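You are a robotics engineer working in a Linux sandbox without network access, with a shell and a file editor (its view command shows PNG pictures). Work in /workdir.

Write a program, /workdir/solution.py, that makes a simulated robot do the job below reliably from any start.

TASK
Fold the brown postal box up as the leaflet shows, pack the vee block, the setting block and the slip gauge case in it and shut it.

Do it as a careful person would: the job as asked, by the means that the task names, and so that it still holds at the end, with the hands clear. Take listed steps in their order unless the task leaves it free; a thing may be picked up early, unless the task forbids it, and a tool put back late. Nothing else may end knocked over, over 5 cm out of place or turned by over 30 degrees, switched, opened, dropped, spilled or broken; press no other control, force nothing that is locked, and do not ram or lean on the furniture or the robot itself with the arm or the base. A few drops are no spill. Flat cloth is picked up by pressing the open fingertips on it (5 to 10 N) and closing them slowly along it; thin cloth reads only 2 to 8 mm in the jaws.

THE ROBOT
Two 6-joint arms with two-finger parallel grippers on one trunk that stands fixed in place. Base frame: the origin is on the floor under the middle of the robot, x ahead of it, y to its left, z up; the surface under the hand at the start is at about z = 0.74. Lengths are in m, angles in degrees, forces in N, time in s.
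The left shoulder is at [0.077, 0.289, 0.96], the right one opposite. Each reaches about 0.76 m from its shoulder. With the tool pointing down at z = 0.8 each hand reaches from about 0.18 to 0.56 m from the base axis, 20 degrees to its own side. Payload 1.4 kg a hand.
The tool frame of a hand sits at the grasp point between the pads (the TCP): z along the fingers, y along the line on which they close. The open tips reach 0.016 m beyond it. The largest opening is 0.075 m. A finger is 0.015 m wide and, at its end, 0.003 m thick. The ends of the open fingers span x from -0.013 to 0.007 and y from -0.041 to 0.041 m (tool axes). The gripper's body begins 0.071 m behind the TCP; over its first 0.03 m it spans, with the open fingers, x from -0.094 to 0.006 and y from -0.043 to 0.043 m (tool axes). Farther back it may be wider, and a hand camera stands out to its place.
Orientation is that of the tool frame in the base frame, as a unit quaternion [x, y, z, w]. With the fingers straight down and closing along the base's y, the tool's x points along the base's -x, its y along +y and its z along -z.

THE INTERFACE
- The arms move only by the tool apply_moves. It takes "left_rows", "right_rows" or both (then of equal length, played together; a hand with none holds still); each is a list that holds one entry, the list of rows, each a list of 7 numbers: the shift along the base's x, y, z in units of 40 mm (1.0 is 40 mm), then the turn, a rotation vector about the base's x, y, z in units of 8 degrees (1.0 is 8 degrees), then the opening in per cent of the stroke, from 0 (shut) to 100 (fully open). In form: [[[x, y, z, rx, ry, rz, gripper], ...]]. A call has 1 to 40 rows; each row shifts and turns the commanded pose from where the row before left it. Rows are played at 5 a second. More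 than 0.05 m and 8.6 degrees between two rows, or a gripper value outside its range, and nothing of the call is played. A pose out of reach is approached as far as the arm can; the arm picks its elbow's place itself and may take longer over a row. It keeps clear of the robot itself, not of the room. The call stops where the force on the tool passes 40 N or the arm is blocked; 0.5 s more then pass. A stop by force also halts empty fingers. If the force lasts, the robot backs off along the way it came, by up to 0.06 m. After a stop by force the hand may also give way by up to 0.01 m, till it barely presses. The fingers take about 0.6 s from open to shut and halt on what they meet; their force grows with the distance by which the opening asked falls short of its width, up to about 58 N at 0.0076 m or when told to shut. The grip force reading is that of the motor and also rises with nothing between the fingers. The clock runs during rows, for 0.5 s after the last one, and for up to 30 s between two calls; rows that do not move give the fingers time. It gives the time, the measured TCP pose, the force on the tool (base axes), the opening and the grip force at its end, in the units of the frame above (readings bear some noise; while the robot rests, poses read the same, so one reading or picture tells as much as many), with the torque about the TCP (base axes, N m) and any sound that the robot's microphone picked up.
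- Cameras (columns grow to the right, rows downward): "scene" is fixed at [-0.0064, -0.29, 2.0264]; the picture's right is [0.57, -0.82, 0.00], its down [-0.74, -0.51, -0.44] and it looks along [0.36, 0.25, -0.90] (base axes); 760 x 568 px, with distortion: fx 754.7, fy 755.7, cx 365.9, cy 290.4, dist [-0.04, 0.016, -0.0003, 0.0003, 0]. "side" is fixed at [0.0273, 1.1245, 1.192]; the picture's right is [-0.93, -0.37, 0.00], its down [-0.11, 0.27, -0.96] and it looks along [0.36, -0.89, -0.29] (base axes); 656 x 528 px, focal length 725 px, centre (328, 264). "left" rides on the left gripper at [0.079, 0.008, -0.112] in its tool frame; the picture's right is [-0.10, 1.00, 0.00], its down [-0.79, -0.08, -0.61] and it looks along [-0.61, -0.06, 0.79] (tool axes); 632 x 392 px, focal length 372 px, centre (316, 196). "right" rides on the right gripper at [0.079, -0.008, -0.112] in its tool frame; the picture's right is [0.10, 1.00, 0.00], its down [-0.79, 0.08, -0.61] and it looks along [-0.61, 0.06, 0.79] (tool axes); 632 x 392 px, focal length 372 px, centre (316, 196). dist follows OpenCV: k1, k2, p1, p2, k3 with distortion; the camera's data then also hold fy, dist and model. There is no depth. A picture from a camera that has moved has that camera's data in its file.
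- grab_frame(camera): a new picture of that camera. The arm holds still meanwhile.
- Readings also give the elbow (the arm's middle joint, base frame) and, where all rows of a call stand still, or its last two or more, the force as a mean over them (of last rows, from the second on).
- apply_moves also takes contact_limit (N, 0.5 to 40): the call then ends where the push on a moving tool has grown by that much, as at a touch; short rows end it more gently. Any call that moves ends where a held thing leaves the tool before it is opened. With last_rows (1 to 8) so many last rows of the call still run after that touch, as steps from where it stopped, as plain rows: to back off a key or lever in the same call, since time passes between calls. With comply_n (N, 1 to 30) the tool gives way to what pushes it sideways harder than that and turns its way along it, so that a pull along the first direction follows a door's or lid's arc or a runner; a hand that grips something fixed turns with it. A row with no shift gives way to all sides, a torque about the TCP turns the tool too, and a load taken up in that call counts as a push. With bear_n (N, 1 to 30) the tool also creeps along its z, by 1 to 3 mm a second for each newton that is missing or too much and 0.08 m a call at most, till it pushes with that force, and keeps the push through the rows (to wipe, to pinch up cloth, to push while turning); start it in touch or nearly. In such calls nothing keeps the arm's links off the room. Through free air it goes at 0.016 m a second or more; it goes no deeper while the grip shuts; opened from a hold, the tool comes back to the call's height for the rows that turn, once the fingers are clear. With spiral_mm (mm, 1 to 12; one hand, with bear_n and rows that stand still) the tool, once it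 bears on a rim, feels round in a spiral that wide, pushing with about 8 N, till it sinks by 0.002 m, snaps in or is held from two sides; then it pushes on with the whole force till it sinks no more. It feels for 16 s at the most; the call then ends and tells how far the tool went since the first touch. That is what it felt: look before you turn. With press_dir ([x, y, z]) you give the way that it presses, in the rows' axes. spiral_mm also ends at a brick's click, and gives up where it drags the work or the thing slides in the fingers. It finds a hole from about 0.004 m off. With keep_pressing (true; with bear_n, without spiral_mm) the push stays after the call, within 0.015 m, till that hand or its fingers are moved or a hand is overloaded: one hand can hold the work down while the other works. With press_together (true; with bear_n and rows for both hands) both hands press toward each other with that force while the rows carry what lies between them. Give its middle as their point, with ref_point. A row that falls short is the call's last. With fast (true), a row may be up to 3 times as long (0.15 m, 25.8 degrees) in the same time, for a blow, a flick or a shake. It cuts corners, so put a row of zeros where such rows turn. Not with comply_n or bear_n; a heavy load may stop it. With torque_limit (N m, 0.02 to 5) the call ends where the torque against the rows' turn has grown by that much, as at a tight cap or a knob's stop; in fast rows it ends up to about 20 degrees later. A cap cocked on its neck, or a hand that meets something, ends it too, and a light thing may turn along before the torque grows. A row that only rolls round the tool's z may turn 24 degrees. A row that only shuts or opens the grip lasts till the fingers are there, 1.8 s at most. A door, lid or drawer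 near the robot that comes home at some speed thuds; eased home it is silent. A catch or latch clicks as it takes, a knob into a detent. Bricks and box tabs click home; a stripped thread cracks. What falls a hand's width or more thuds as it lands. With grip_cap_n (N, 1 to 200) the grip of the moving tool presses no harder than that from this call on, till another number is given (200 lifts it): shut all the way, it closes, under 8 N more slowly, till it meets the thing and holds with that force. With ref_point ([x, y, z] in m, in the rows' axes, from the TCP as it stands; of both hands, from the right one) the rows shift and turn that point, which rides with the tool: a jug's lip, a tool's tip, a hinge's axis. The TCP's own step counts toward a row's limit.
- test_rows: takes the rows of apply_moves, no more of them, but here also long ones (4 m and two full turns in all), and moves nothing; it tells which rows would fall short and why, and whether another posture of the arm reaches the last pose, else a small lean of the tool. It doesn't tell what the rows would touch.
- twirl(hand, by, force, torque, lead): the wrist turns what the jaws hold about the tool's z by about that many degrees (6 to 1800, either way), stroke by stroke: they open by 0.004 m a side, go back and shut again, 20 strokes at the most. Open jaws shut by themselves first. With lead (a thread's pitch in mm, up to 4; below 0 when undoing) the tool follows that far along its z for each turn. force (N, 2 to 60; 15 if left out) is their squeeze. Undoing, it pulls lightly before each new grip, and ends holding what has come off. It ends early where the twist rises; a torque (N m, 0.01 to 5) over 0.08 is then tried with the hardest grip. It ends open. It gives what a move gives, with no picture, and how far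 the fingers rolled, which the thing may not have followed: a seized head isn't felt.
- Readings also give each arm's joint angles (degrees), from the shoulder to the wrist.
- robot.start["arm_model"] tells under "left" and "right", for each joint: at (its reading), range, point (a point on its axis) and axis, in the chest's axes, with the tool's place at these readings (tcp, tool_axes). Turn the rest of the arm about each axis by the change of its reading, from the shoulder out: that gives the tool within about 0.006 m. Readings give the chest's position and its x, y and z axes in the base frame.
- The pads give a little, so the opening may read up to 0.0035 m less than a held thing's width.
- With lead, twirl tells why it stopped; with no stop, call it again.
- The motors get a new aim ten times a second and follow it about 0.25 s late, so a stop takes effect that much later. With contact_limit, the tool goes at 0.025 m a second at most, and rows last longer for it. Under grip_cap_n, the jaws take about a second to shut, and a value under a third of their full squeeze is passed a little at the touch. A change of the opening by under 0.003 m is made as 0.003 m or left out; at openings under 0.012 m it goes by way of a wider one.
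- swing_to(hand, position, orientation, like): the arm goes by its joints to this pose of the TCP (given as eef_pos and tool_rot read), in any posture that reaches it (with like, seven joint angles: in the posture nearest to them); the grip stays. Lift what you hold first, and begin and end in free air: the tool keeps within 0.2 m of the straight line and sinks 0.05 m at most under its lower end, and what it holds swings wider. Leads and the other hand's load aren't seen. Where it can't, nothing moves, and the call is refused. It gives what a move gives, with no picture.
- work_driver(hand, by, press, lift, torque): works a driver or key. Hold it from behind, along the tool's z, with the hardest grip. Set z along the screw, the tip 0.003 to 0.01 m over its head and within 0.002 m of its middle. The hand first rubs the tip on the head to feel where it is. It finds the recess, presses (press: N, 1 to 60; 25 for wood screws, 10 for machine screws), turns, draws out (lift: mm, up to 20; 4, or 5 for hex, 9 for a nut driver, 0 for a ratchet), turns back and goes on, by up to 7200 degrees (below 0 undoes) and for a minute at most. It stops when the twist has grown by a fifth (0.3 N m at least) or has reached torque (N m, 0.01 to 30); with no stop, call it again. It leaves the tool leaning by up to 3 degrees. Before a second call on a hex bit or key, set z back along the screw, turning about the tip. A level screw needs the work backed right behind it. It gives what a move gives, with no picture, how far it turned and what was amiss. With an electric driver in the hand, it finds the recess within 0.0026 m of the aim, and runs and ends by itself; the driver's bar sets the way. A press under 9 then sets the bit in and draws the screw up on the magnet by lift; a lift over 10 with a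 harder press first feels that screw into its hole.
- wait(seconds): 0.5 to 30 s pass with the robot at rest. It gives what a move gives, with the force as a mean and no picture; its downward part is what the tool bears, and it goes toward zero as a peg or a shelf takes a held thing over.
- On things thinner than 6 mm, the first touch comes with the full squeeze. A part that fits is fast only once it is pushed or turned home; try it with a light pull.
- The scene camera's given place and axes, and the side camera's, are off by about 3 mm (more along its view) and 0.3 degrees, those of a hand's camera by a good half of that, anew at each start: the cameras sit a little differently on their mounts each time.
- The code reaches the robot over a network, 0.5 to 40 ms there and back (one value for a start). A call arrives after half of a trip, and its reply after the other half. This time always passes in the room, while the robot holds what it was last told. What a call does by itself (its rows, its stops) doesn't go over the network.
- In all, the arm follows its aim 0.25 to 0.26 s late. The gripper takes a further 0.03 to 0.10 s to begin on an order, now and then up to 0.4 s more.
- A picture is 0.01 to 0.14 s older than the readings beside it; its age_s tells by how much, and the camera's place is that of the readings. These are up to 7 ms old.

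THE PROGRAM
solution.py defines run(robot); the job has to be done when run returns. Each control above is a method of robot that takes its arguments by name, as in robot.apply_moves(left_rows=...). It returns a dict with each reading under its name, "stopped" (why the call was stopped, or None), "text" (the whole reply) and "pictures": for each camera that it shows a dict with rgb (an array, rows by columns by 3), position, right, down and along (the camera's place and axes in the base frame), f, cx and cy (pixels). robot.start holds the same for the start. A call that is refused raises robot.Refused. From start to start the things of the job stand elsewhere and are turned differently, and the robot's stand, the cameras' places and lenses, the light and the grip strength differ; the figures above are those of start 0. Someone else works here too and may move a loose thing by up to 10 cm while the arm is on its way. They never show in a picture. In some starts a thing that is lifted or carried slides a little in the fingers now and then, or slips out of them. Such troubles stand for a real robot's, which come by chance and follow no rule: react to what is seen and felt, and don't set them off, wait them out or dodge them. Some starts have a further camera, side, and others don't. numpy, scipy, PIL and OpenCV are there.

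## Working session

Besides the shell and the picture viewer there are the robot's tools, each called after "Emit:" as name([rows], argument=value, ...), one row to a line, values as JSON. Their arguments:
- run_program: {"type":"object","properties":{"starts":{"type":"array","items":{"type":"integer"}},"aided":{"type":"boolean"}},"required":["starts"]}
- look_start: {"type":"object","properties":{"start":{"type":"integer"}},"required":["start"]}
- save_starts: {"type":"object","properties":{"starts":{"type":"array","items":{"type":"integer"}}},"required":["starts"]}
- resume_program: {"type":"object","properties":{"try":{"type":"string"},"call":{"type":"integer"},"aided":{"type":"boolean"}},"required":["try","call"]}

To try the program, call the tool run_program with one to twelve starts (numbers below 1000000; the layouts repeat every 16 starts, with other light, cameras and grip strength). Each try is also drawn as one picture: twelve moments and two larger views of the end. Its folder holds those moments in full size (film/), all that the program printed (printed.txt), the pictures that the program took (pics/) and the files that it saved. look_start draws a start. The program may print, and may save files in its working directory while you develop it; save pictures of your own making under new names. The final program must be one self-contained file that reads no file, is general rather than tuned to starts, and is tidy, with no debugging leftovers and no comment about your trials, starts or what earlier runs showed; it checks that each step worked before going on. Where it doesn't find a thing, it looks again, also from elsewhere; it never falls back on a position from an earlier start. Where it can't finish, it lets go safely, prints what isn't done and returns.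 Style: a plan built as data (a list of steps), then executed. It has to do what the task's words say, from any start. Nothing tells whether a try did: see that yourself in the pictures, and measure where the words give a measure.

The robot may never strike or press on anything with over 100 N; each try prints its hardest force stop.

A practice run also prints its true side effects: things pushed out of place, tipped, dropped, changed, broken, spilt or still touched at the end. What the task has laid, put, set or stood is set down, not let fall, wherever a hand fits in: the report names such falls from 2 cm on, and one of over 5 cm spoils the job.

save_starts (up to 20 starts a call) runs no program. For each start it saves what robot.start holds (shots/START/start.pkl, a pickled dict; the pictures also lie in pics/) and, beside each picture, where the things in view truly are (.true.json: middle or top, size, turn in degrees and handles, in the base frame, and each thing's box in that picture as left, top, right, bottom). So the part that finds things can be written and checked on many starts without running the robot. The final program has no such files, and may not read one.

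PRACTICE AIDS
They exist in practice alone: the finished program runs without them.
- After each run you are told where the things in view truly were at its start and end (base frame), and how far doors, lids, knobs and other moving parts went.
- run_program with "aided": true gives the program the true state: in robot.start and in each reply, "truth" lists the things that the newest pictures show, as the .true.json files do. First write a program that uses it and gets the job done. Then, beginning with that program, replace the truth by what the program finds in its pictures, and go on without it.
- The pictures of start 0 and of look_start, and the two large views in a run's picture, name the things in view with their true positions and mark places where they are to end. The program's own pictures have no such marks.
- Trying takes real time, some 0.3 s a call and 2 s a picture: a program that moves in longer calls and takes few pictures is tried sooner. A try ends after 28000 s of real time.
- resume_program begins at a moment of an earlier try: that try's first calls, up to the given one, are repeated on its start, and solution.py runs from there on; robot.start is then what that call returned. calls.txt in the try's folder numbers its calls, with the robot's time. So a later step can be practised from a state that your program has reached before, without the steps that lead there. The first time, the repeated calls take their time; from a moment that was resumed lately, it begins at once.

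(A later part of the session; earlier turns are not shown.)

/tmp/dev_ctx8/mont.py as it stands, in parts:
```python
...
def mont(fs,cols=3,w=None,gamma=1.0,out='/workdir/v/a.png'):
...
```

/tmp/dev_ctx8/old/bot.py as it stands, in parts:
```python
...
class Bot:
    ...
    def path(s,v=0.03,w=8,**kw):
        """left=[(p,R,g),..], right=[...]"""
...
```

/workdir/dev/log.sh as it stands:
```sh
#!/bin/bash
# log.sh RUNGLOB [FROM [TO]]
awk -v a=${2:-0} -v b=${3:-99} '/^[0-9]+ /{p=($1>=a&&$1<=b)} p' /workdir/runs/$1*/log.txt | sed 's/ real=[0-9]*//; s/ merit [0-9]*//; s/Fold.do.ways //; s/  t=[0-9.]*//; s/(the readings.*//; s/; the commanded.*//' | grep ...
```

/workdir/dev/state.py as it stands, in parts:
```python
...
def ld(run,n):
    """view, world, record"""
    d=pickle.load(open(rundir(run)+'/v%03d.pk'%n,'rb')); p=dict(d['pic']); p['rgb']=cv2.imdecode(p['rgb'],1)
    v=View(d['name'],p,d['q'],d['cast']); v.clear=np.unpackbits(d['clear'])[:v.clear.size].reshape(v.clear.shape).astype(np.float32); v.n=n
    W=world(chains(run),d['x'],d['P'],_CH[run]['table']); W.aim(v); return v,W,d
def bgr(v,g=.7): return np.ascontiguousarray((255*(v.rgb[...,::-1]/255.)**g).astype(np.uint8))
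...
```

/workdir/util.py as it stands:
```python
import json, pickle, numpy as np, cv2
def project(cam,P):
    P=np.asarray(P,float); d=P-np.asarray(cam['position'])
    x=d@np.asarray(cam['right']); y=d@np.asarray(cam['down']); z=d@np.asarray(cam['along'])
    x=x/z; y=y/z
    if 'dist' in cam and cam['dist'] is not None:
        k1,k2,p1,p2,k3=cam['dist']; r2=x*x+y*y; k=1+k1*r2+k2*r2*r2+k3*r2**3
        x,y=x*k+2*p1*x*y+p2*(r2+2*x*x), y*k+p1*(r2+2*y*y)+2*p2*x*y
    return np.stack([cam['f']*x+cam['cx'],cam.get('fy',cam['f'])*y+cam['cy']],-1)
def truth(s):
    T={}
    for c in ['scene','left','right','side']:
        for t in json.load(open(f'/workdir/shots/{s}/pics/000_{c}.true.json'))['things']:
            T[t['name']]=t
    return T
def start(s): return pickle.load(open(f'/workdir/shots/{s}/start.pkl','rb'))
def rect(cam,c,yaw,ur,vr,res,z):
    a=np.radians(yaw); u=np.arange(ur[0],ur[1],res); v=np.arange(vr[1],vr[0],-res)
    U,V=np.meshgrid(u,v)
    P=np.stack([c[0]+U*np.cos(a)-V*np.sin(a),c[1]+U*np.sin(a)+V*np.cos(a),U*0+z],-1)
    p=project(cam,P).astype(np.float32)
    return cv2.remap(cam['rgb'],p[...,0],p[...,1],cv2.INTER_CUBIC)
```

```bash
cd /workdir && cat dev/moves.py
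```

```text
from motion import *


def hand_axes(fingers, camera_side):
    z = unit(fingers)
    x = unit(np.array(camera_side, float) - z * (z @ camera_side))
    return np.c_[x, cross_matrix(z) @ x, z]


def pose(tip, R, opening, finger=0, **how):
    """A key from lengths in mm; with `finger` (+1 or -1 along the tool's y) the place is that finger's tip."""
    return Key((np.array(tip, float) - R[:, 1] * finger * opening / 2) / 1000, R, opening / 1000, **how)


def on_panel(name, angles, out, along=0.0, above=0.0):
    """A point (mm) given from the middle of a panel's crease, and the panel's axes: out, along, above."""
    middle, way = HINGES[name]
    R, t = panel_frame(name, angles)
    axes = R @ np.c_[cross_matrix(UP) @ way, way, UP]
    return (R @ middle + t) * 1000 + axes @ [out, along, above], axes


def pinch(name, angles, out, along, slant, camera, opening, above=0.0, roll=0.0, **how):
    """The fingers on both faces of a panel, pointing at its crease but for the slant."""
    tip, axes = on_panel(name, angles, out, along, above)
    c, s = math.cos(rad(slant)), math.sin(rad(slant))
    R = about(axes[:, 1], roll) @ hand_axes(axes @ [-c, s, 0], axes @ [s, c, 0] * camera)
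    return pose(tip, R, opening, **how)


def variants(way, **choices):
    return [way(**dict(zip(choices, values))) for values in product(*choices.values())]


def pins(us, vs, best, force):
    """Press the blank onto the table with the shut fingers, near the line along which it will be pushed."""
    def way(spot, lean, yaw):
        down = pose((*spot, 3), spin(rad([*lean, 0])) @ Rz(yaw) @ DOWN, 0, push=-force * UP)
        return 0.2 * np.hypot(*lean) + 0.08 * math.dist(spot, best), [down.but(shift=50 * UP), down.but(shift=4 * UP), down]
    return variants(way, spot=product(us, vs), lean=product((-22, 0, 22), repeat=2), yaw=range(0, 360, 45))


def flicks(name, length, places, leans, now, stages):
    """Push on a panel's edge, towards its crease, and carry it up by friction through stages of
    (angles, distance from the crease, force inwards, force down)."""
    out, along = on_panel(name, {}, 0)[1].T[:2]
    force, height = stages[0][2], on_panel(name, now, length)[0][2]
    under = min(height - 3, 10) if height > 8 else 1.5
    stages = [stage for stage in stages[:-3] if on_panel(name, stage[0], length)[0][2] > height + 5] + stages[-3:]

    def way(place, tilt, camera, lean):
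        R = about(out, tilt) @ about(np.cross(UP, out), lean) @ hand_axes(-UP, camera * along)

        def at(angles, s, inward, down=-1.0, above=-under, **how):
            return pose(on_panel(name, angles, s, place, above)[0], R, 60, np.sign(R[:, 1] @ out), push=-inward * out - down * UP, **how)
        if height > 8:
            meet = [at(now, length, 0, 0, pace=0.6), at(now, length, 0.6 * force, 0.25 * force, pace=0.6)]
            near = meet[0].but(shift=12 * out)
        else:
            near, *meet = (at({}, length + 8, 0, 2, pace=0.5), at({}, length, force, 3, pace=0.6, pause=2), at({}, length, 3, 9, pause=2),
                           at({}, length, force, 3, note='feel'), at({}, length, force, 0))
        clear = at(*stages[-3][:2], 0, 0, -22)
        return 0.4 * abs(tilt) + 0.3 * abs(lean - leans[0]) + 0.05 * abs(place), [
            near.but(shift=45 * UP), near.but(shift=8 * UP, note='settle'), near, *meet,
            *[at(*stage, pace=0.6) for stage in stages[:-1]], at(*stages[-1], above=-1.5, pause=4), clear, clear.but(shift=35 * UP)]
    return variants(way, place=places, tilt=(-20, -12, -6, 0, 6, 12, 20), camera=(-1, 1), lean=leans)


def lifts(ear, angles):
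    length, place = 49 if 'front' in ear else 47.2, -4 * np.sign(HINGES[ear][0][0] * HINGES[ear][1][0])
    return flicks(ear, length, [place], (4.5, 2, 8), angles, [({ear: a}, length - inset, *push) for a, inset, *push in (
        (13, 0, 6.5), (26, 0, 5.5, 1), (42, 1, 4, 2.5), (60, 5, 2.4, 1.5), (80, 11, 1.7, 0), (112, 13, 1.4, 0))])


def wall(front, top, inner):
    return {'front': front, 'top': top, 'inner': inner}


def raises(angles):
    return flicks('inner', 35.6, (-12, 0, 12), (16, 10), angles, [(wall(front, bend, bend), out, force) for front, bend, out, force in (
        (18, 6, 35.6, 5), (35, 10, 35.6, 4.5), (52, 10, 33, 3.5), (72, 10, 28, 3.5), (90, 10, 22, 3.5))])


def ajar(angle):
    """The back and the lid when the lid has come up that far from flat."""
    back = min(0.58 * angle, 90)
    return {'back': back, 'lid': angle - back}


def hoists(angles):
    return flicks('flap', 30.2, (-40, 0, 40), (20, 12), angles, [({'back': back, 'lid': lid}, out, force) for back, lid, out, force in (
        (16, 10, 30, 2), (26, 24, 26, 2), (36, 34, 20, 1.5), (50, 42, 15, 1.3), (70, 48, 12, 1.3))])


def hauls(ear, angles):
    """Stand a side up by its lifted ear, and turn the ear back so that it won't prop the side."""
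    side = PANELS[ear][0]
    outward = np.sign(HINGES[ear][0][0] * HINGES[ear][1][0])
    first, (hinge, axis) = angles[side], HINGES[side]

    def way(start, end, camera, bend):
        def at(a, e, slant, torque=0.0, g=0, above=0, **how):
            key = pinch(ear, {ear: e, side: a}, 24, 5 * outward, -slant * outward, camera, g, above, **how)
            swing = np.cross(axis, key.tip - hinge)
            return key._replace(tip=key.tip + 0.008 * key.R[:, 2], push=torque * swing / (swing @ swing))
        wide, last = at(first, bend, start, 0, 50, -10), at(65, -5, end, 0, 36, pause=1)
        return 0.08 * abs(start - 30) + 0.08 * abs(end - 60) + 0.1 * abs(bend - 65), [
            wide.but(back=45), wide, at(first, bend, start, 0, 24, pace=0.4), at(first, bend, start, pause=2, note='pinched'),
            at(first + 30, bend - 5, (2 * start + end) / 3, 0.16), at(first / 2 + 60, bend - 20, (start + 2 * end) / 3, 0.16),
            at(88, 10, end, 0.12), at(105, -50, end, 0.12, pause=3), at(65, -5, end), last, last.but(back=45)]
    return variants(way, start=(-10, 10, 30), end=(60, 75, 90, 105), camera=(-1, 1), bend=(60, 75))


def lifted(angles, by):
    """The creases when the lid has been pushed up by so many degrees."""
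    back = min(angles['back'] + 0.58 * by, 90)
    return {**angles, 'back': back, 'lid': angles['back'] + angles['lid'] + by - back}


def lid_grasps(upper):
    """Slants and camera sides that keep the fingers' broad side off the lid."""
    if not upper:
        return list(product((-30, -15, 0, 15, 30), (-1, 1)))
    return [(-upper * slant, upper) for slant in (30, 45, 60, 75, 90)] + [(-upper * slant, -upper) for slant in (25, 40, 55)]


def rolls(name, angles):
    """Pinch a wing or the flap of the raised lid and roll it in."""
    now, upper = angles['back'] + angles['lid'], np.sign(HINGES[name][1][1])

    def way(along, grasp, early, lifts, top):
        at = lambda by, a, g=0, **how: pinch(name, {**lifted(angles, by), name: a}, 17, along, *grasp, g, squeeze=45, **how)
        (first, last), start, rest = lifts, angles[name] + early, 0.5 * top
        grip = at(first, start, pause=2, note='pinched')

        def behind(by, gap, opening, **how):
            tip, axes = on_panel(name, lifted(angles, by), 17, along, -gap - early / 5)
            return pose(tip, grip.R, opening, -np.sign(grip.R[:, 1] @ axes[:, 2]), **how)
        wide, free = behind(0, 15, 60), at(max(last, 20 - now) if last < 0 else 0.6 * last, rest, 30, pause=1)._replace(R=at(last, rest).R)
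        return 0.1 * early + 0.2 * (140 - top) + 0.05 * abs(first - 15), [
            wide.but(back=45), wide, behind(first, 2, 40), behind(first, 2, 16, pace=0.3), grip,
            *[at(*both) for both in np.linspace((first, start), (last, top), 5)[1:-1]],
            at(last, top, pause=4), at(last, (top + rest) / 2), at(last, rest), at(last, rest, 20), free, free.but(back=45)]
    if name == 'flap':
        return variants(way, along=(-30, 0, 30), grasp=lid_grasps(upper), early=(20, 35),
                        lifts=[(6, 8 - now), (6, 25 - now)], top=(110, 125, 140))
    return variants(way, along=[38 * upper], grasp=lid_grasps(upper), early=(15, 30, 45), lifts=[(by, by) for by in (8, 20, 35)], top=(120, 140))


def presses(angles):
    """Press on the top of the front wall with the shut fingers."""
    def way(place, across, along, yaw):
        on = pose((place, -66.5, 43), Ry(along) @ Rx(across) @ Rz(yaw) @ DOWN, 0)
        return 0.5 * abs(across) + 0.2 * abs(along) + 0.05 * abs(place), [
            on.but(shift=45 * UP), on.but(shift=6 * UP, note='settle'), on, on.but(push=-7 * UP, pause=1, note='borne'),
            on.but(push=-27 * UP, pause=3), on, on.but(shift=45 * UP)]
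    return variants(way, place=(-30, 0, 30), across=(-12, 0, 12), along=(-15, 0, 15), yaw=(90, 270))


def levels(angles):
    """Press the tray back down when the box has come to rest on its lid."""
    def way(lean, yaw):
        keys = [pose(1000 * put(bend('back', -share * angles['back']), on_blank((0, 25))) + 4 * UP, Rx(-lean) @ Rz(yaw) @ DOWN, 0, pace=0.4)
                for share in (1.3, 0.8, 0.4, 0.1)]
        return 0.2 * abs(lean - 30), [keys[0].but(back=50), *keys, keys[-1].but(back=70)]
    return variants(way, lean=(20, 30, 40), yaw=range(0, 360, 45))


def crimps(ear, angles):
    """Sweep an ear round with one finger while the other keeps outside the side, then squeeze the two flat together."""
    hinge, axes = on_panel(ear, {PANELS[ear][0]: 90}, 0)
    out, inward = axes[:, 0], axes[:, 2]
    now = rad(angles[ear])

    def way(lean, tilt):
        R = about(out, lean) @ about(np.cross(UP, out), tilt) @ hand_axes(-UP, -out)

        def at(beyond, within, opening, push=(0, 0), **how):
            return pose(hinge - 5 * UP + beyond * out + within * inward, R, opening, np.sign(R[:, 1] @ inward),
                        push=push[0] * out + push[1] * inward, squeeze=8, **how)
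        far = 36 + 0.4 * max(-tilt, 0)
        first = at(far, min(47 * math.sin(now) - 22, 0), 14)
        free, last = at(20, 20, 34, pause=1), at(-40, 18, 42).but(shift=6 * UP)
        return 0.3 * abs(lean) + 0.2 * abs(tilt), [
            first.but(back=50), first, at(far, 0, 14, (0, 1)), at(far - 8, 16, 30, (-1, 1)), at(far / 2 - 10, 26, 42, (-1.5, 0)),
            at(-18, 22, 36, (-1.5, -1), pace=0.7), at(-24, 12, 18, (-1, 0), pace=0.4), at(-24, 5, 0, (-1, 0), pause=5),
            at(-24, 18, 30, pace=0.5), at(0, 24, 38), free, free.but(back=32), last.but(back=26), last,
            last.but(24, shift=13.5 * inward, push=3.5 * inward, pause=2), last, last.but(back=45)]
    return variants(way, lean=(-12, 0, 12), tilt=(-30, -15, 0, 15, 30))


def strokes(angles, stages, leanings, ending):
    """Lead the inner wall with one finger, while the other keeps outside the front, through stages of (front, top, inner,
    the first's distance from the crease, share of the lean, the other's distance from the front, force inwards, force down)."""
    def way(tilt, camera, leaning):
        upright = Ry(tilt) @ hand_axes(-UP, (camera, 0, 0))

        def at(front, top, inner, out=stages[0][3], lean=1, slack=None, inward=0, down=0, above=-2, **how):
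            tip, R = on_panel('inner', wall(front, top, inner), out, 0, above)[0], Rx(lean * leaning) @ upright
            foot, axes = on_panel('front', {'front': front}, 0, 0, -1.5)
            opening = 50 if slack is None else (tip - foot) @ axes[:, 2] / abs(R[:, 1] @ axes[:, 2]) + slack
            return pose(tip, R, opening, np.sign(R[1, 1]), push=np.array([0, inward, -down]), pace=0.5 if down < 8 else 0.22,
                        pause=1, squeeze=16, **how)
        first = at(angles['front'], angles['top'], angles['inner'], note='settle', above=-18)
        return 0.3 * abs(tilt) + 0.3 * (leanings[0] - leaning), [first.but(back=40), first, *[at(*stage) for stage in stages], *ending(at, upright)]
    return variants(way, tilt=(-24, -12, 0, 12, 24), camera=(-1, 1), leaning=leanings)


def bends(angles):
    """Stand the front up and bend its top over onto the ears."""
    return strokes(angles, [(*creases, 25, 1, None, *push) for creases, push in (
        ((70, 8, 5), (2, 0)), ((90, 16, 12), (5, 1)), ((90, 32, 19), (5, 3)), ((90, 45, 27), (2, 5.5)), ((88, 80, 20), (-1.5, 9)),
        ((88, 90, 25), (-2, 14)), ((88, 90, 25), (-2, 14)), ((80, 75, 10), (0, 2)))], (16, 8),
        lambda at, _: [at(60, 57, 2, above=-20), at(60, 57, 2, above=-20).but(back=40)])


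def tucks(angles):
    """Catch the front between the fingers and stand it up, roll the inner wall down over the ears, and rock the shut
    fingers so that they drive its tabs into the slots."""
    rest, first = angles['top'] + angles['inner'], max(angles['front'] + 8, 64)

    def stage(front, curl, out, lean, slack, inward, extra=0):
        strain = max(curl - rest, 8)
        top, dip = min(54 + 0.7 * strain, 90), rad(front + rest + strain - 180)
        spring = 6 * min(strain / 70, 1) * (math.cos(dip) + 0.3 * math.sin(dip))
        return front, top, rest + strain - top, out, lean, slack, inward, spring + extra

    def ending(at, R):
        first, low, rocked = (pose((0, -68.2 - lean / 8, 9), Rx(-lean) @ R, 0, squeeze=45) for lean in (6, -1, 21))
        rock = [rocked.but(push=-12 * UP, pace=0.5, pause=2), rocked.but(push=-3 * UP, pause=1, squeeze=3), low.but(pause=1, squeeze=3)]
        return [first.but(12, push=-2.5 * UP, pace=0.4, squeeze=16), first.but(push=-2.5 * UP, pause=4, squeeze=16, note='doubled'),
                first.but(push=-2 * UP, pause=2), low.but(push=2 * UP, pause=4), low.but(pause=2, squeeze=3), low.but(pause=3), *rock,
                low.but(pause=3, note='pinched'), *rock, low.but(30, pause=2), low.but(30, back=58)]
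    return strokes(angles, [
        stage(first, 180 - first, 27, 1, 16, 0.5), stage(first, 180 - first, 27, 1, 1, 2), stage(77, 118, 22, 0.7, 0, 3),
        stage(87, 122, 21, 0.35, 0, 3), stage(89, 135, 22, 0.15, 1, 1), stage(90, 146, 25, 0.1, 2, -1),
        stage(90, 154, 27, 0, 3.5, -1, 1)], (36, 30, 24), ending)


def steers(angles, handles, frames, down):
    """Pinch the box by a standing side or ear and take it through frames, bearing down on it."""
    def way(name, along, slant, camera, steep):
        place = along if 'side' in name else 5 * np.sign(HINGES[name][0][0] * HINGES[name][1][0])

        def at(opening, **how):
            return pinch(name, {**angles, name: min(angles[name] + steep, 90)}, 18 if 'side' in name else 24, place, slant, camera,
                         opening, squeeze=45 if down else 30, **how)
        last = at(30, pause=1).within(frames[-1])
        return 0.1 * abs(slant) + 0.1 * steep, [
            at(40).but(back=45), at(40), at(0, pause=2, note='pinched'),
            *[at(0).within(frame)._replace(push=-down * UP) for frame in frames], at(0, pause=1).within(frames[-1]), last, last.but(back=45)]
    return variants(way, name=handles, along=(-35, 0, 35), slant=range(-45, 46, 15), camera=(-1, 1), steep=(5, 20))


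def slides(angles, handles, now, goal):
    """Slide the box from one (x, y, yaw) to another."""
    return steers(angles, handles, [relative(frame_at(*place), frame_at(*now)) for place in np.linspace(now, goal, 5)[1:]], 0)


def rocks(crease, by, angles):
    """Rock the tray over a crease and back, so that the table bends up the panel beyond it."""
    return steers(angles, ['side-', 'side+'], [bend(crease, -by * s) for s in (0.25, 0.5, 0.75, 1, 1, 1, 0.75, 0.5, 0.25, 0)], 5)


def rakes(name, length, anchor, top, angles):
    """Press one finger on the card inside a standing panel, and with the other bend the panel over to `top` degrees."""
    out, along = on_panel(name, {}, 0)[1].T[:2]
    raised = [{key: s * angles[key] for key in ('back', 'lid')} for s in ((1, 0.6, 0.3, 0) if 'wing' in name else (0,))]
    hold, first = min(length - 4, 0.6 * anchor), min(anchor, 60 - length * math.cos(rad(angles[name])))

    def way(place, tilt, camera):
        def at(lean, opening, down=0, inward=0, state={}, above=1.5, anchor=anchor, **how):
            R = about(out, tilt) @ about(np.cross(UP, out), -lean) @ hand_axes(-UP, camera * along)
            tip = on_panel(name, state, -anchor, place, 1.5)[0] + (above - 1.5) * UP
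            return pose(tip, R, opening, -np.sign(R[:, 1] @ out), push=-down * UP - inward * out, squeeze=22, **how)

        def over(angle, **how):
            span = anchor + hold * np.exp(1j * rad(angle))
            return at(deg(np.angle(span)), abs(span), np.interp(angle, (125, 150, 175), (12, 21, 26)), np.interp(angle, (120, 170), (0, 5)), **how)
        near = [at(6, 75, state=state, above=7, anchor=first) for state in raised]
        clear = [at(18, 75, state=state, above=8) for state in raised[::-1]]
        return 0.3 * abs(tilt) + 0.05 * abs(place), [
            near[0].but(shift=45 * UP), *near, near[-1].but(note='settle'), at(6, 75, above=6), at(6, 75, above=0), at(6, 75, 15),
            at(18, 0.95 * anchor + 0.5 * length, 13, pace=0.6), over(95, pace=0.5), over(120, pace=0.2),
            *[over(angle, pace=0.4, pause=1) for angle in range(135, top, 15)], over(top, pause=8), over(top - 20),
            at(26, 70, 14, pace=0.3, pause=2), *clear, clear[-1].but(shift=45 * UP)]
    return variants(way, place=(-20, 0, 20), tilt=(-24, -12, 0, 12, 24), camera=(-1, 1))


def over(item, R):
    """A pose near one with these axes from which the camera sees an item steeply and whole."""
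    lean = deg(math.asin(-R[2, 0]))
    R = about(R[:, 1], max(lean - 20, 0)) @ R
    return pose(item.size[2] / 2 * UP, R, 75).but(back=75 + 3 * max(lean - 20, 0), shift=15 * R[:, 0] + 10 * UP)


def hands_over(item, lying, goal, rise, skews=(0,)):
    """Take an item that lies at one frame and set it down at another, `rise` mm above the table on the way.
    Jaws that close askew turn it square."""
    def way(camera, lean, turn, quarter, skew):
        R = Ry(camera * lean) @ hand_axes(-UP, (camera, 0, 0))
        low = pose((8 * R[0, 2], 0, 4 + 6 * abs(R[0, 2])), R, 0, squeeze=50)
        start, end = (lying[0] @ Rz(quarter + skew), lying[1]), (goal[0] @ Rz(turn), goal[1])
        swing, loose = unspin(end[0] @ start[0].T), min(item.size[0], item.size[1] + 3) + 7
        gate = end[1] + unit(start[1] - end[1]) * min(0.16, 0.8 * math.dist(start[1], end[1]))
        if rise > 40 and gate[1] > 0.07:
            gate = np.array([math.copysign(0.16, gate[0]), 0.07, 0])

        def high(share, place, **how):
            return low.but(shift=rise * UP, push=item.weight * UP, **how).within((spin(share * swing) @ start[0], place * [1, 1, 0]))
        above, beside = [loose + 3] * 2 if lying[1][2] > CARD / 2 else [75, 75 if skew else loose + 16]
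        take = [over(item, R), low.but(above, shift=28 * UP, note='settle'), low.but(beside), low.but(pause=4, note='gripped')]
        leave = [low.but(push=-2 * UP, pace=0.5, pause=1, note='set_down'), low.but(loose, pause=3), low.but(loose, shift=80 * UP)]
        return 0.15 * abs(lean - 5) + 0.3 * abs(skew) + quarter / 30, [
            *[key.within(start) for key in take], high(0, start[1], note='trim'), high(0.5, (start[1] + gate) / 2),
            high(1, gate, note='trim'), high(1, end[1], note='trim'), *[key.within(end) for key in leave]]
    return variants(way, camera=(-1, 1), lean=range(-25, 46, 5 if len(skews) == 1 else 10), turn=(0, 180),
                    quarter=range(0, 180, round(deg(item.period()))), skew=skews)


def packs(item, start):
    return hands_over(item, start, (np.eye(3), item.slot()), 48)


def nudges(item, start, turn, stroke, bearing):
    """Push an item along the table with the shut fingers; the push and the arm's bearing are turned so far from its length."""
    frame, face = (start[0] @ Rz(turn), start[1]), np.abs(Rz(turn)[:2, 0]) @ item.size[:2] / 2

    def way(heading, lean, roll):
        R = Rz(bearing - turn + heading) @ Ry(-lean) @ Rz(roll) @ DOWN
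        balls = 1000 * ((FINGER_BALLS[:, :3] * [1, np.sign(R[0, 1]), 1] - TIP * UP) @ R.T + FINGER_BALLS[:, 3:] * [1, 0, -1])
        lead = max(map(tuple, balls[balls[:, 2] < item.size[2] - 10]))
        on = pose((-face - lead[0], 3 * R[1, 2] - lead[1], 11), R, 0)
        drag = item.weight * (np.array([0.4, 0, 0]) + np.array([0.7, 0, -2.2]) * max(-R[0, 2], 0))
        return 0.1 * lean + 0.1 * lead[0], [key.within(frame) for key in (
            over(item, R), on.but(shift=(-9, 0, 35)), on.but(shift=(-10, 0, 10), note='settle'), on.but(shift=(-10, 0, 0)), on,
            *[on.but(shift=(by, 0, 0), push=drag, pace=0.6, pause=1) for by in (4, stroke)],
            on.but(shift=(stroke - 8, 0, 4)), on.but(back=30, shift=(stroke - 8, 0, 45)))]
    return variants(way, heading=range(-32, 33, 8), lean=(10, 30, 45, 55, 62), roll=range(0, 360, 90))


def draws(shift):
    """Press on the blank with the shut fingers and draw it along the table."""
    pull = 3.3 * unit(shift) - 6 * UP

    def way(heading, lean, roll):
        on = pose((0, 30, 3), Rz(heading) @ Ry(lean) @ Rz(roll) @ DOWN, 0)
        return 0.1 * lean, [
            on.but(shift=60 * UP), on.but(shift=8 * UP, note='settle'), on.but(shift=-2 * UP), on.but(push=-6 * UP), on.but(push=pull),
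            on.but(shift=shift, push=pull, pace=0.7, pause=3), on.but(shift=shift, push=-6 * UP), on.but(shift=shift),
            on.but(shift=shift + 60 * UP)]
    return variants(way, heading=range(0, 360, 20), lean=(0, 20, 40), roll=range(0, 360, 90))


def shuts(angles):
    """Stroke the lid over so that the back wall leads, draw the flap in with the other finger, and press the lid home."""
    back, lid = angles['back'], angles['lid']
    stages = [(85, 5, 120), (90, 15, 118), (90, 30, 115), (90, 45, 112, 0.8), (90, 58, 110, 0.6)] if lid < 30 else [
        (back + 8, lid + 2, 62), (75, max(lid, 56), 64), (88, 60, 76, 0.8), (90, 64, 92, 0.6)]

    def way(camera, tilt, leaning, place):
        def at(spot, lean, opening=0, push=(0, 0), **how):
            R = Rx(-lean) @ Ry(tilt) @ hand_axes(-UP, (camera, 0, 0))
            return pose((place, *spot[-2:]), R, opening, np.sign(R[1, 1]), push=np.array([0.0, *push]), squeeze=10, **how)

        def behind(back, lid, out, share=1.0, gap=4, **how):
            return at(on_panel('lid', {'back': back, 'lid': lid}, out, 0, -gap)[0], share * leaning, **how)

        def hook(back, gap, **how):
            key = behind(back, lid, 135, 0.8, 1.5, **how)
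            return key._replace(tip=key.tip + 0.024 * key.R[:, 2] + [0, gap / 1000, 0])
        first, *rise = [behind(back, lid, stages[0][2], gap=25)] if back + lid > 75 else [
            hook(back, 22), *[hook(angle, 0, push=(-1, 0)) for angle in np.linspace(back, 80 - lid, 4)]]
        return 0.3 * abs(tilt) + 0.2 * (40 - leaning) + 0.05 * abs(place), [
            first.but(back=40), first, *rise, *[behind(*stage, pace=0.6) for stage in stages], at((-28, 82), 14, 0, (-0.5, -1)),
            at((-28, 82), 12, 52, (-0.5, -1), pause=2), at((-28, 82), -8, 50, (-0.5, -1), pace=0.5, pause=1),
            at((-28, 82), -16, 40, (0, -1), pace=0.4), at((-28, 82), -24, 32, (0.5, -1), pace=0.4),
            at((-26, 82), -30, 26, (2, -1), pace=0.4, pause=2), at((-28, 55), -28, 26, (2, -2), pace=0.4, pause=2),
            at((-30, 54), -14, 32, (0, -2), pace=0.5), at((-30, 52), 12, 40, (0, -2), pause=1),
            at((-30, 43), 10, 40, (0, -3), pace=0.5, pause=2), at((-30, 60), 10, 40), at((0, 140), 10, 40)]
    return variants(way, camera=(-1, 1), tilt=(-24, -12, 0, 12, 24), leaning=(30, 40), place=(-30, 0, 30))


def gazes(target, distance, roll):
    """Point a hand's camera at a place (base frame), with the hand rolled about that far."""
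    def way(pitch, yaw, extra):
        R = Rz(yaw) @ Ry(-pitch) @ Rz(roll + extra) @ DOWN
        tip = target - R @ (np.array([-0.35, 0, 0.93]) * distance + [0.079, 0, -0.112 - TIP])
        return 0.1 * (abs(pitch - 10) + abs(extra)), [Key(tip, R, STROKE)]
    return variants(way, pitch=range(-10, 61, 10), yaw=range(-45, 46, 15), extra=(-20, 0, 20))
```

```bash
cd /workdir && cat dev/xp.py && cat dev/mock.py && ls tries | tail -8
```

```text
"""development harness: logging subclass of Packer; AIDED uses the truth for the box"""
from job import *
import job, pickle, time
np.set_printoptions(precision=1,suppress=True,linewidth=200)
TN={'left side':'side-','right side':'side+','left back ear':'back ear-','right back ear':'back ear+','left front ear':'front ear-','right front ear':'front ear+','back wall':'back','front wall':'front','lid':'lid','lid flap':'flap','wall top':'top','inner wall':'inner','left lid wing':'wing-','right lid wing':'wing+'}
SH={'side-':'s-','side+':'s+','front ear-':'fe-','front ear+':'fe+','back ear-':'be-','back ear+':'be+','front':'fr','top':'tp','inner':'in','back':'bk','lid':'lid','flap':'fl','wing-':'w-','wing+':'w+'}
FINE=[]
def tangles(T): return {TN[t['name'][17:]]:t['now'] for t in T if t['name'][17:] in TN}
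def tthing(T,n='brown postal box'):
    b=[t for t in T if t['name']==n]
    return np.array([*b[0]['centre'][:2],rad(b[0]['yaw']+90*(n=='vee block'))]) if b else None
def ints(a): return '('+','.join('%.0f'%x for x in a).replace('-0,','0,')+')'
def overlay(W,v):
    W.aim(v); pts,px,n,sw,free=W.edges(v); im=(255*(v.rgb[...,::-1]/255.)**.7).astype(np.uint8)
    for (x,y),f in zip(px,free): cv2.circle(im,(int(round(x)),int(round(y))),1,(255,0,0) if f else (0,0,255),-1)
    return im
def push(arm):
    p,R,points,axes=arm.chain.forward(arm.q)
    return np.linalg.lstsq(np.cross(axes,p+TIP*R[:,2]-points)/STIFFNESS[:,None],arm.goal-arm.q,rcond=None)[0]
def _restore(c,d):
    c.__dict__.update(d)
    if 'ahead' not in d: c.old=True; c.ahead=c.inverse(c.foot+[.32,0,.8],DOWN)[0]
Chain.__setstate__=_restore
def world(chains,x,P,table):
    """a World from saved x, P, also of the old model"""
    W=World(chains); W.table=table; T=np.eye(len(x))
    for h in HANDS:
        if getattr(chains[h],'old',0): f=W.at[h+' foot'].start; T[f:f+3,W.at[h+' joints']]=chains[h].jacobian(chains[h].ahead)[:3]
    W.x,W.P=T@x,T@P@T.T; return W
def log(*a):
    with open('log.txt','a') as f: print(*a,file=f)
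job.print=log
class X(Packer):
    n=0; mock=False; aided=False; detail=(); step=''; index=0
    def __init__(s,robot):
        super().__init__(robot); s.T={}; s.shown={}; s.t0=time.time(); s.batch=[]; s.peak=0
    def note(s,reply):
        for t in reply.get('truth') or []: s.T[t['name']]=t
    @property
    def truth(s): return list(s.T.values())
    def take(s,reply):
        super().take(reply); s.note(reply); s.peak=max([s.peak]+[np.linalg.norm(reply[h+'_ft_force']) for h in HANDS])
        for l in reply.get('text','').split('\n'):
            if l.strip() and not s.mock and not l.startswith(('left joints','right joints','stops so','head pan','left_','right_','t:','chest','truth')): log('  TEXT',l[:200])
    def view(s,c,reply=None):
        reply=reply or s.robot.grab_frame(camera=c); s.note(reply); v=super().view(c,reply); s.n+=1; v.n=s.n
        if not s.mock:
            p=dict(reply['pictures'][c]); p['rgb']=cv2.imencode('.png',p['rgb'])[1]
            pickle.dump(dict(name=c,pic=p,q=v.q,cast=v.cast,clear=np.packbits(v.clear>0),truth=s.truth,x=s.world.x.copy(),P=s.world.P.copy(),step=s.step,t=s.reply['t']),open(f'v{s.n:03d}.pk','wb'))
        return v
    def true_state(s):
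        x=s.state(**tangles(s.truth)); b=tthing(s.truth)
        if b is not None: b[2]=x[2]+wrap(b[2]-x[2]); x[:3]=b
        return x
    def diff(s,a,b,least=1.5):
        Rb=Rz(deg(b[2])); d=a-b
        return 'box%s'%ints([*(Rb.T@[*d[:2],0])[:2]*1000,deg(d[2])]),[k for k in SH if abs(deg(d[3+CREASES.index(k)]))>least]
    def st(s,tag,*hs):
        Rb,tb=s.world.box(); A=tangles(s.truth); ch=[k for k in SH if k in A and abs(A[k]-s.shown.get(k,0))>1.5]; s.shown.update({k:A[k] for k in ch})
        log(tag,*[f"{h[0]} d{ints(Rb.T@(s.measured(h).tip-s.wanted(h).tip)*1000)} F{ints(Rb.T@push(s.arms[h]))} g{s.arms[h].opening*1000:.0f}/{s.reply[h+'_finger_force']:.0f} a{ints(deg(Rb.T@unspin(s.measured(h).R@s.wanted(h).R.T)))}"+(" R"+ints(Rb.T@s.reply[h+"_ft_force"]) if np.linalg.norm(s.reply[h+"_ft_force"])>18 else "") for h in hs],s.diff(s.true_state(),s.state())[0],' '.join(f'{SH[k]}={A[k]:.0f}' for k in ch if k not in FINE),*[f'{A[k]:.1f}' for k in FINE],*([ints(10*on_panel('inner',A,38.6)[0][1:])] if 'inner' in FINE else []))
    def follow(s,hand,keys):
        if not any(d in s.step for d in s.detail): return super().follow(hand,keys)
        for k in keys: super().follow(hand,[k]); s.st('   '+ints(relative((k.R,k.tip),s.world.box())[1]*1000),hand)
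    def work(s,ways,choice,item=None,outcome=None):
        k=ways()[choice.index][1][1] if choice.index is not None else None
        log('  %s %s%s room %.0f merit %.0f (%s) #%s'%(getattr(ways,'func',ways).__qualname__.replace('.<locals>','').replace('Packer.',''),choice.hand,'' if not item else ' '+item,choice.room,choice.merit,choice.why,choice.index),ints([*s.pose()[:2]*1000,deg(s.pose()[2])]))
        super().work(ways,choice,item,outcome)
        if item and not s.mock and 'by_' in str(ways): s.view('scene'); log('    ',ints(ways.args[:2]) if 'push' in str(ways) else '',ints(s.places[item][:3]*[1000,1000,57.3]),'->',ints(tthing(s.truth,item)*[1000,1000,57.3]) if s.T else '')
        if s.mock and item and 'push' in str(ways):
            t=s.T[item]; t['centre']=list(np.array(t['centre'])+Rz(deg(s.places[item][2])+ways.args[0])[:,0]*ways.args[1]/1000); log('    ',ints(ways.args[:2]),ints(np.array(t['centre'])*1000))
        elif s.mock and item:
            K=ways()[choice.index][1]; F=s.world.box(); a,b=K[1].within(F),K[-1].within(F); t=s.T[item]; dy=deg(unspin(b.R@a.R.T)[2])
            t['centre']=list(b.tip+Rz(dy)@(np.array(t['centre'])-a.tip)); t['yaw']=deg(bearing(b.R[:,1]))+90*(item!='vee block'); log('    ',ints(a.tip[:2]*1000),'->',ints(b.tip[:2]*1000))
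    def sight(s,hand,item=None):
        a=relative((np.eye(3),s.measured(hand).tip),s.world.box())[1]; was=s.places.get(item)
        if not s.mock: super().sight(hand,item)
        d=(relative((np.eye(3),s.measured(hand).tip),s.world.box())[1]-a)*1000 if not item else (s.places[item]-was)[:3]*[1000,1000,57]
        if abs(d).max()>2.5: log('    sight v%d corr'%s.n,ints(d))
    def inspect(s,before,after):
        n=s.n; x,P=s.world.x.copy(),s.world.P.copy()
        if s.mock: s.world.reset(slice(0,17),after,[.001,.001]+[.01]*15); return
        try: super().inspect(before,after)
        finally: pickle.dump(dict(views=list(range(n+1,s.n+1)),before=before,after=after,x=x,P=P,table=s.world.table,leaflet=s.leaflet,chains=s.world.chains,true=s.true_state(),est=s.state(),step=s.step,places=s.places),open(f'i{n+1:03d}.pk','wb'))
        t=s.true_state(); e=s.state(); bx,ch=s.diff(np.r_[e[:3],t[3:]],np.r_[after[:3],getattr(s,'was',before)[3:]],3); s.was=t; eb,ec=s.diff(e,t,5); g=lambda x,k:deg(x[3+CREASES.index(k)])
        ec=[k for k in ec if before[3+CREASES.index(k)]!=after[3+CREASES.index(k)] or (abs(g(e,k)-g(t,k))>14 and k not in ('top','inner'))]
        log('    => i%d'%(n+1),bx,*[f'{SH[k]}={g(t,k):.0f}' for k in ch],'peak %.0f'%s.peak,*(['| err',*[f'{SH[k]}{g(e,k)-g(t,k):+.0f}' for k in ec]] if ec else [])); s.peak=0
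    def spot_items(s,view):
        if not s.mock:
            r=super().spot_items(view)
            for n in r:
                if s.places[n][3] and n in s.step: R,t=relative(frame_at(*s.places[n]),s.world.box()); log('    lies at',ints([*t[:2]*1000,deg(unspin(R)[2])]),'v%d'%s.n)
            return r
        s.places.update({n:np.r_[tthing(s.truth,n),CARD*(math.dist(tthing(s.truth,n)[:2],s.pose()[:2])<.07)] for n in ITEMS}); return set(ITEMS)
    def save(s):
        pickle.dump({k:v for k,v in s.__dict__.items() if k not in ('robot','reply','view')},open('state_%02d.pk'%s.index,'wb'))
_attempt=job.attempt
def attempt(b,step):
    i=[s.what for s in PLAN].index(step.what); b.step,b.index=step.what,i
    log('%d %s  t=%.1f call=%d real=%.0f'%(i,step.what,b.reply['t'],b.robot.count,time.time()-b.t0))
    if not b.attempts[step.what]: b.calls=b.robot.count; b.save()
    _attempt(b,step)
job.attempt=attempt
class Counted:
    def __init__(s,r): s.r=r; s.count=0; s.start=r.start; s.Refused=r.Refused
    def __getattr__(s,k):
        def f(**a): s.count+=1; return getattr(s.r,k)(**a)
        return f
def go(robot,aided=False,resume=None,last=99,detail=(),plan=None,tries=None):
    plan=[s._replace(tries=tries or s.tries) for s in plan or PLAN]
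    if resume:
        S=pickle.load(open('/workdir/shots/15/start.pkl','rb'))
        for k in ('arm_model','chest position'): robot.start.setdefault(k,S[k])
        waited='left_joint angles' not in robot.start
        if waited: robot.start.update(robot.wait(seconds=.5))
    b=X(Counted(robot))
    if resume:
        b.__dict__.update(pickle.load(open('/workdir/runs/%s/state_%02d.pk'%resume,'rb'))); b.__dict__.pop('packed',0); b.world=world(b.world.chains,b.world.x,b.world.P,getattr(b.world,'table',getattr(b,'table',0))); b.t0=time.time(); [setattr(c,'old',0) for c in b.world.chains.values()]; [setattr(a,'unsure',True) for a in b.arms.values()]; b.robot.count=b.calls+waited-(resume[0][:3]=='076'); b.step=''
    b.aided,b.detail,b.mock=aided,detail,type(robot).__name__=='Mock'
    left=execute(b,plan[b.index:last+1])
    log('LEFT',[s.what for s in left[:1]],'t=%.0f real=%.0f'%(b.reply['t'],time.time()-b.t0)); print('left:',[s.what for s in left[:1]])
    return b
"""kinematic dry run: python3 dev/mock.py START..."""
import sys,os; os.environ['OPENBLAS_NUM_THREADS']='1'; sys.path[:0]=['/workdir','/workdir/dev']
from util import start,truth
from core import *
import vision,motion,job,xp
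cv2.setNumThreads(1)
motion.LAG=motion.LAG*1e-3
vision.World.fit=lambda *a:1
vision.World.fit_mount=lambda *a:None
for n in ('pinched','gripped','set_down','trim','feel','borne'): setattr(motion.Body,n,lambda s,h:None)
def survey(s):
    v=s.view('scene',s.robot.start); s.map_room([v]); s.world.reset(slice(0,3),xp.tthing(s.truth),[.001]*3)
    for hand in sorted(HANDS, key=lambda hand: -abs(s.measured(hand).tip[1])): s.park(hand)
    s.view=lambda *a:v; s.locate(*job.ITEMS); s.ready=True
xp.X.survey=survey
class Mock:
    class Refused(Exception): pass
    def __init__(s,n):
        s.start=start(n); s.T=list(truth(n).values()); s.start['truth']=s.T; s.state=dict(s.start); s.t=0;s.calls=0
        for k,nm in enumerate(job.ITEMS):
            if nm not in truth(n): s.T.append(dict(name=nm,centre=[.42,-.27,.75],yaw=10))
        s.ch={h:Chain(s.start['arm_model'][h],np.array(s.start['chest position'])) for h in HANDS}
        s.pose={h:s.ch[h].forward(s.ch[h].q0)[:2] for h in HANDS}
    def rep(s):
        s.calls+=1
        for h in HANDS:
            q,_=s.ch[h].inverse(*s.pose[h]); j=np.zeros(7); j[s.ch[h].used]=deg(q)
            s.state[h+'_joint angles']=list(j); s.state[h+'_eef_pos']=list(s.pose[h][0])
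        s.state['t']=s.t; s.state['text']='heard: click, click'
        return dict(s.state)
    def apply_moves(s,left_rows=None,right_rows=None,**k):
        for h,rows in (('left',left_rows),('right',right_rows)):
            for r in (rows[0] if rows else []):
                p,R=s.pose[h]; s.pose[h]=(p+np.array(r[:3])*.04,spin(rad(np.array(r[3:6])*8))@R); s.state[h+'_gripper_width']=r[6]*.00075
        s.t+=.5+.2*len((left_rows or right_rows)[0])
        return s.rep()
    def swing_to(s,**k): raise s.Refused()
    def wait(s,seconds): s.t+=seconds; return s.rep()
    def grab_frame(s,camera): return dict(pictures=s.start['pictures'],truth=s.T)
def one(n):
    d=f'/tmp/mock/{n}'; os.makedirs(d,exist_ok=True); os.chdir(d); open('log.txt','w')
    try: xp.go(Mock(n))
    except Exception:
        import traceback; xp.log(traceback.format_exc()[-900:])
    return open('log.txt').read()
if __name__=='__main__':
    from multiprocessing import get_context
    N=list(map(int,sys.argv[1:]))
    with get_context('fork').Pool(2) as p: R=p.map(one,N,1)
    for n,r in zip(N,R):
        if len(N)==1: print(r)
        else: print(n,'moves',r.count('move_box'),'aside',r.count('by_grip'),r.count('by_push'),'tight',[l.split('room')[1][:25] for l in r.split('\n') if re.search(r'room (-\w+|[0-2]) ',l)][:3],'|',[l for l in r.split('\n') if ': ' in l][:2],r.strip().split('\n')[-1])ls: cannot access 'tries': No such file or directory
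```

```bash
cd /workdir && dev/log.sh 143_start26 25 25 | cut -c1-200 | head -60; dev/log.sh 143_start22 25 26 | cut -c1-200 | head -40; cat dev/state.py
```

```text
25 pack the vee block call=442
  move_box.by_grip left room 31 (joints) #14 (430,90,20)
    => i159 box(1,3,1) peak 6
  shifts.by_push left vee block room 3 (box) #79 (461,72,-13)
     (195,110) (725,25,48) -> (691,-30,173)
25 pack the vee block call=459
  shifts.by_push left vee block room 20 (box) #93 (461,72,-13)
    sight v166 corr (8,-1,1)
     (255,35) (699,-30,-7) -> (682,-54,155)
25 pack the vee block call=467
  shifts.by_push right vee block room 4 (joints) #51 (461,72,-13)
    sight v169 corr (3,1,1)
pack the vee block: stopped in row 4 (right hand): the force on the tool passed its limit at 40 N 
    => i170 box(0,1,-1) peak 13
25 pack the vee block call=482
  shifts.by_push right vee block room 9 (joints) #51 (462,73,-14)
    sight v174 corr (5,-1,1)
     (0,70) (682,-53,150) -> (611,-17,149)
25 pack the vee block call=491
  shifts.by_push right vee block room 17 (box) #105 (462,73,-14)
    sight v177 corr (3,0,1)
     (90,35) (613,-15,-30) -> (626,11,168)
25 pack the vee block call=499
  shifts.by_push right vee block room 16 (joints) #71 (462,73,-14)
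    sight v180 corr (3,0,-1)
     (270,35) (628,13,-12) -> (618,-29,167)
25 pack the vee block call=508
  shifts.by_push right vee block room 18 (box) #105 (462,73,-14)
    sight v183 corr (3,0,-1)
     (90,35) (620,-27,-13) -> (626,-4,178)
25 pack the vee block call=516
  shifts.by_push right vee block room 15 (joints) #87 (462,73,-14)
    sight v186 corr (4,0,2)
     (150,35) (629,-2,179) -> (654,-12,167)
25 pack the vee block call=525
  shifts.by_push right vee block room 5 (joints) #71 (462,73,-14)
    sight v189 corr (3,0,0)
pack the vee block: stopped in row 4 (right hand): the force on the tool passed its limit at 40 N 
    => i190 box(0,2,0) peak 14
25 pack the vee block call=541
  shifts.by_push right vee block room 9 (joints) #51 (462,75,-14)
     (0,35) (653,-11,164) -> (610,-4,163)
25 pack the vee block call=550
  shifts.by_push right vee block room 17 (box) #171 (462,75,-14)
    sight v197 corr (5,3,2)
     (180,35) (614,1,164) -> (635,-13,149)
25 pack the vee block call=559
  shifts.by_push right vee block room 22 (slip gauge case) #151 (462,75,-14)
    sight v200 corr (6,3,2)
     (0,35) (640,-9,-31) -> (662,-29,139)
25 pack the vee block call=568
  shifts.by_push right vee block room 17 (joints) #71 (462,75,-14)
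    sight v203 corr (3,1,-1)
     (0,35) (664,-27,138) -> (633,-5,134)
25 pack the vee block call=577
  shifts.by_push right vee block room 13 (box) #105 (462,75,-14)
     (180,35) (635,-1,134) -> (655,-27,129)
LEFT ['pack the vee block'] t=1298
25 pack the vee block call=415
  move_box.by_grip left room 32 (box) #14 (404,94,21)
    => i148 box(-1,4,1) peak 7
  Pack.do.ways right vee block room 14 (fingers) #44 (400,94,-13)
    sight v152 corr (0,-4,-1)
    => i153 box(0,-2,0) peak 10
    lies at (36,-27,2) v156
26 pack the setting block call=446
  Pack.do.ways right setting block room 17 (joints) #14 (399,92,-13)
    sight v158 corr (-4,-3,1)
    => i159 box(0,0,-0) peak 12
    lies at (-26,-28,-1) v162
"""load a saved state offline"""
import sys,os; os.environ['OPENBLAS_NUM_THREADS']='1'; sys.path[:0]=['/workdir','/workdir/dev']
from xp import *
import util,glob
class _R:
    Refused=Exception
    def __init__(s): s.start=util.start(15)
def load(run,i):
    b=X(_R()); b.__dict__.update(pickle.load(open(rundir(run)+'/state_%02d.pk'%i,'rb'))); return b
from mont import mont
def rundir(run):
    if isinstance(run,tuple): return '/workdir/runs/%03d_start%d'%run
    return run if isinstance(run,str) else glob.glob('/workdir/runs/%03d_*'%run)[0]
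_CH={}
def chains(run):
    if run not in _CH: _CH[run]=pickle.load(open(sorted(glob.glob(rundir(run)+'/i*.pk'))[0],'rb'))
    return _CH[run]['chains']
def ld(run,n):
    """view, world, record"""
    d=pickle.load(open(rundir(run)+'/v%03d.pk'%n,'rb')); p=dict(d['pic']); p['rgb']=cv2.imdecode(p['rgb'],1)
    v=View(d['name'],p,d['q'],d['cast']); v.clear=np.unpackbits(d['clear'])[:v.clear.size].reshape(v.clear.shape).astype(np.float32); v.n=n
    W=world(chains(run),d['x'],d['P'],_CH[run]['table']); W.aim(v); return v,W,d
def bgr(v,g=.7): return np.ascontiguousarray((255*(v.rgb[...,::-1]/255.)**g).astype(np.uint8))
def insp(run,n): return pickle.load(open(rundir(run)+'/i%03d.pk'%n,'rb'))
def insps(run): return [int(f[-6:-3]) for f in sorted(glob.glob(rundir(run)+'/i*.pk'))]
def crop(v,W,x,size=(420,300),im=None):
    p=v.project(np.vstack(slabs(x[:3],dict(zip(CREASES,deg(x[3:]))))))
    c=(p.min(0)+p.max(0))/2; s=max((p.max(0)-p.min(0))/size)*1.1
    M=np.array([[1/s,0,size[0]/2-c[0]/s],[0,1/s,size[1]/2-c[1]/s]])
    return cv2.warpAffine(bgr(v) if im is None else im,M,size,flags=cv2.INTER_CUBIC)
def tray(v,x,im=None,size=(630,400),names=('base','side+','side-','front')):
    S=slabs(x[:3],dict(zip(CREASES,deg(x[3:]))))
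    p=v.project(np.vstack([S[NAMES.index(n)] for n in names]))
    c=(p.min(0)+p.max(0))/2; s=max((p.max(0)-p.min(0))/size)*1.25
    M=np.array([[1/s,0,size[0]/2-c[0]/s],[0,1/s,size[1]/2-c[1]/s]])
    return cv2.warpAffine(bgr(v) if im is None else im,M,size,flags=cv2.INTER_CUBIC),M

def allowed(W,I):
    def f(place):
        if I['leaflet']:
            R,t,bounds=I['leaflet']
            if block_gaps(bounds,(np.r_[place,TABLE_Z]+np.linspace(0,.25,11)[:,None]*UP-t)@R).min()<.025: return False
        return inside(W.table,place)>0
    return f
def found(v,W,I,known={}):
    c=v.clear.copy(); F=find_items(v,allowed(W,I),lambda p:CARD*(inside(HULLS[0],relative(frame_at(*p,0),W.box())[1][:2])>0),known); v.clear=c
    return {k:(fit_item(v,ITEMS[k],p[:2],p[3])[0],p) for k,p in F.items()}
```

```bash
cd /workdir && ls runs/143_start26 | head -20; ls runs/143_start26/film; cat dev/top.py; python3 - <<'E'
import sys; sys.path.insert(0,'dev')
from state import *
ims=[]
for run,ns in (((143,26),(1,163,178)),((143,22),(1,163,168))):
    for n in ns:
        for k in range(n,n+4):
            v,W,d=ld(run,k)
            if v.name=='scene': break
        ims.append(cv2.resize(bgr(v)[100:520,120:680],(560,420)))
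mont(ims,3)
E
```

```text
calls.txt
film
film.png
i011.pk
i017.pk
i021.pk
i026.pk
i030.pk
i034.pk
i038.pk
i042.pk
i046.pk
i050.pk
i054.pk
i058.pk
i063.pk
i067.pk
i071.pk
i082.pk
i086.pk
00_0s.png
01_182s.png
02_477s.png
03_666s.png
04_886s.png
05_1015s.png
06_1104s.png
07_1158s.png
08_1202s.png
09_1223s.png
10_1260s.png
11_1298s.png
"""top view drawing of a state"""
from state import *
def top(b,poses=(),S=600):
    im=np.full((S,S,3),255,np.uint8); P=lambda p:np.int32(np.c_[(0.65-np.asarray(p)[:,1]),(1.1-np.asarray(p)[:,0])]*S/1.15)
    hull=lambda p,c,t=1:cv2.polylines(im,[cv2.convexHull(P(p))],True,c,t)
    hull(b.world.table,(0,160,0),2); hull(block_corners(np.eye(3),0,CHEST),(90,90,90),2)
    if b.leaflet: hull(block_corners(*b.leaflet),(255,0,0),2)
    for k,pose in enumerate([b.pose(),*poses]):
        for s in slabs(pose,b.world.angles()): hull(s,(40,110,180) if k==0 else (200,0,200))
    for n,p in b.places.items(): hull(put(frame_at(*p),ITEMS[n].corners()),(0,0,255)); cv2.putText(im,n[:2],tuple(P([p])[0]),0,.4,0)
    return im
```

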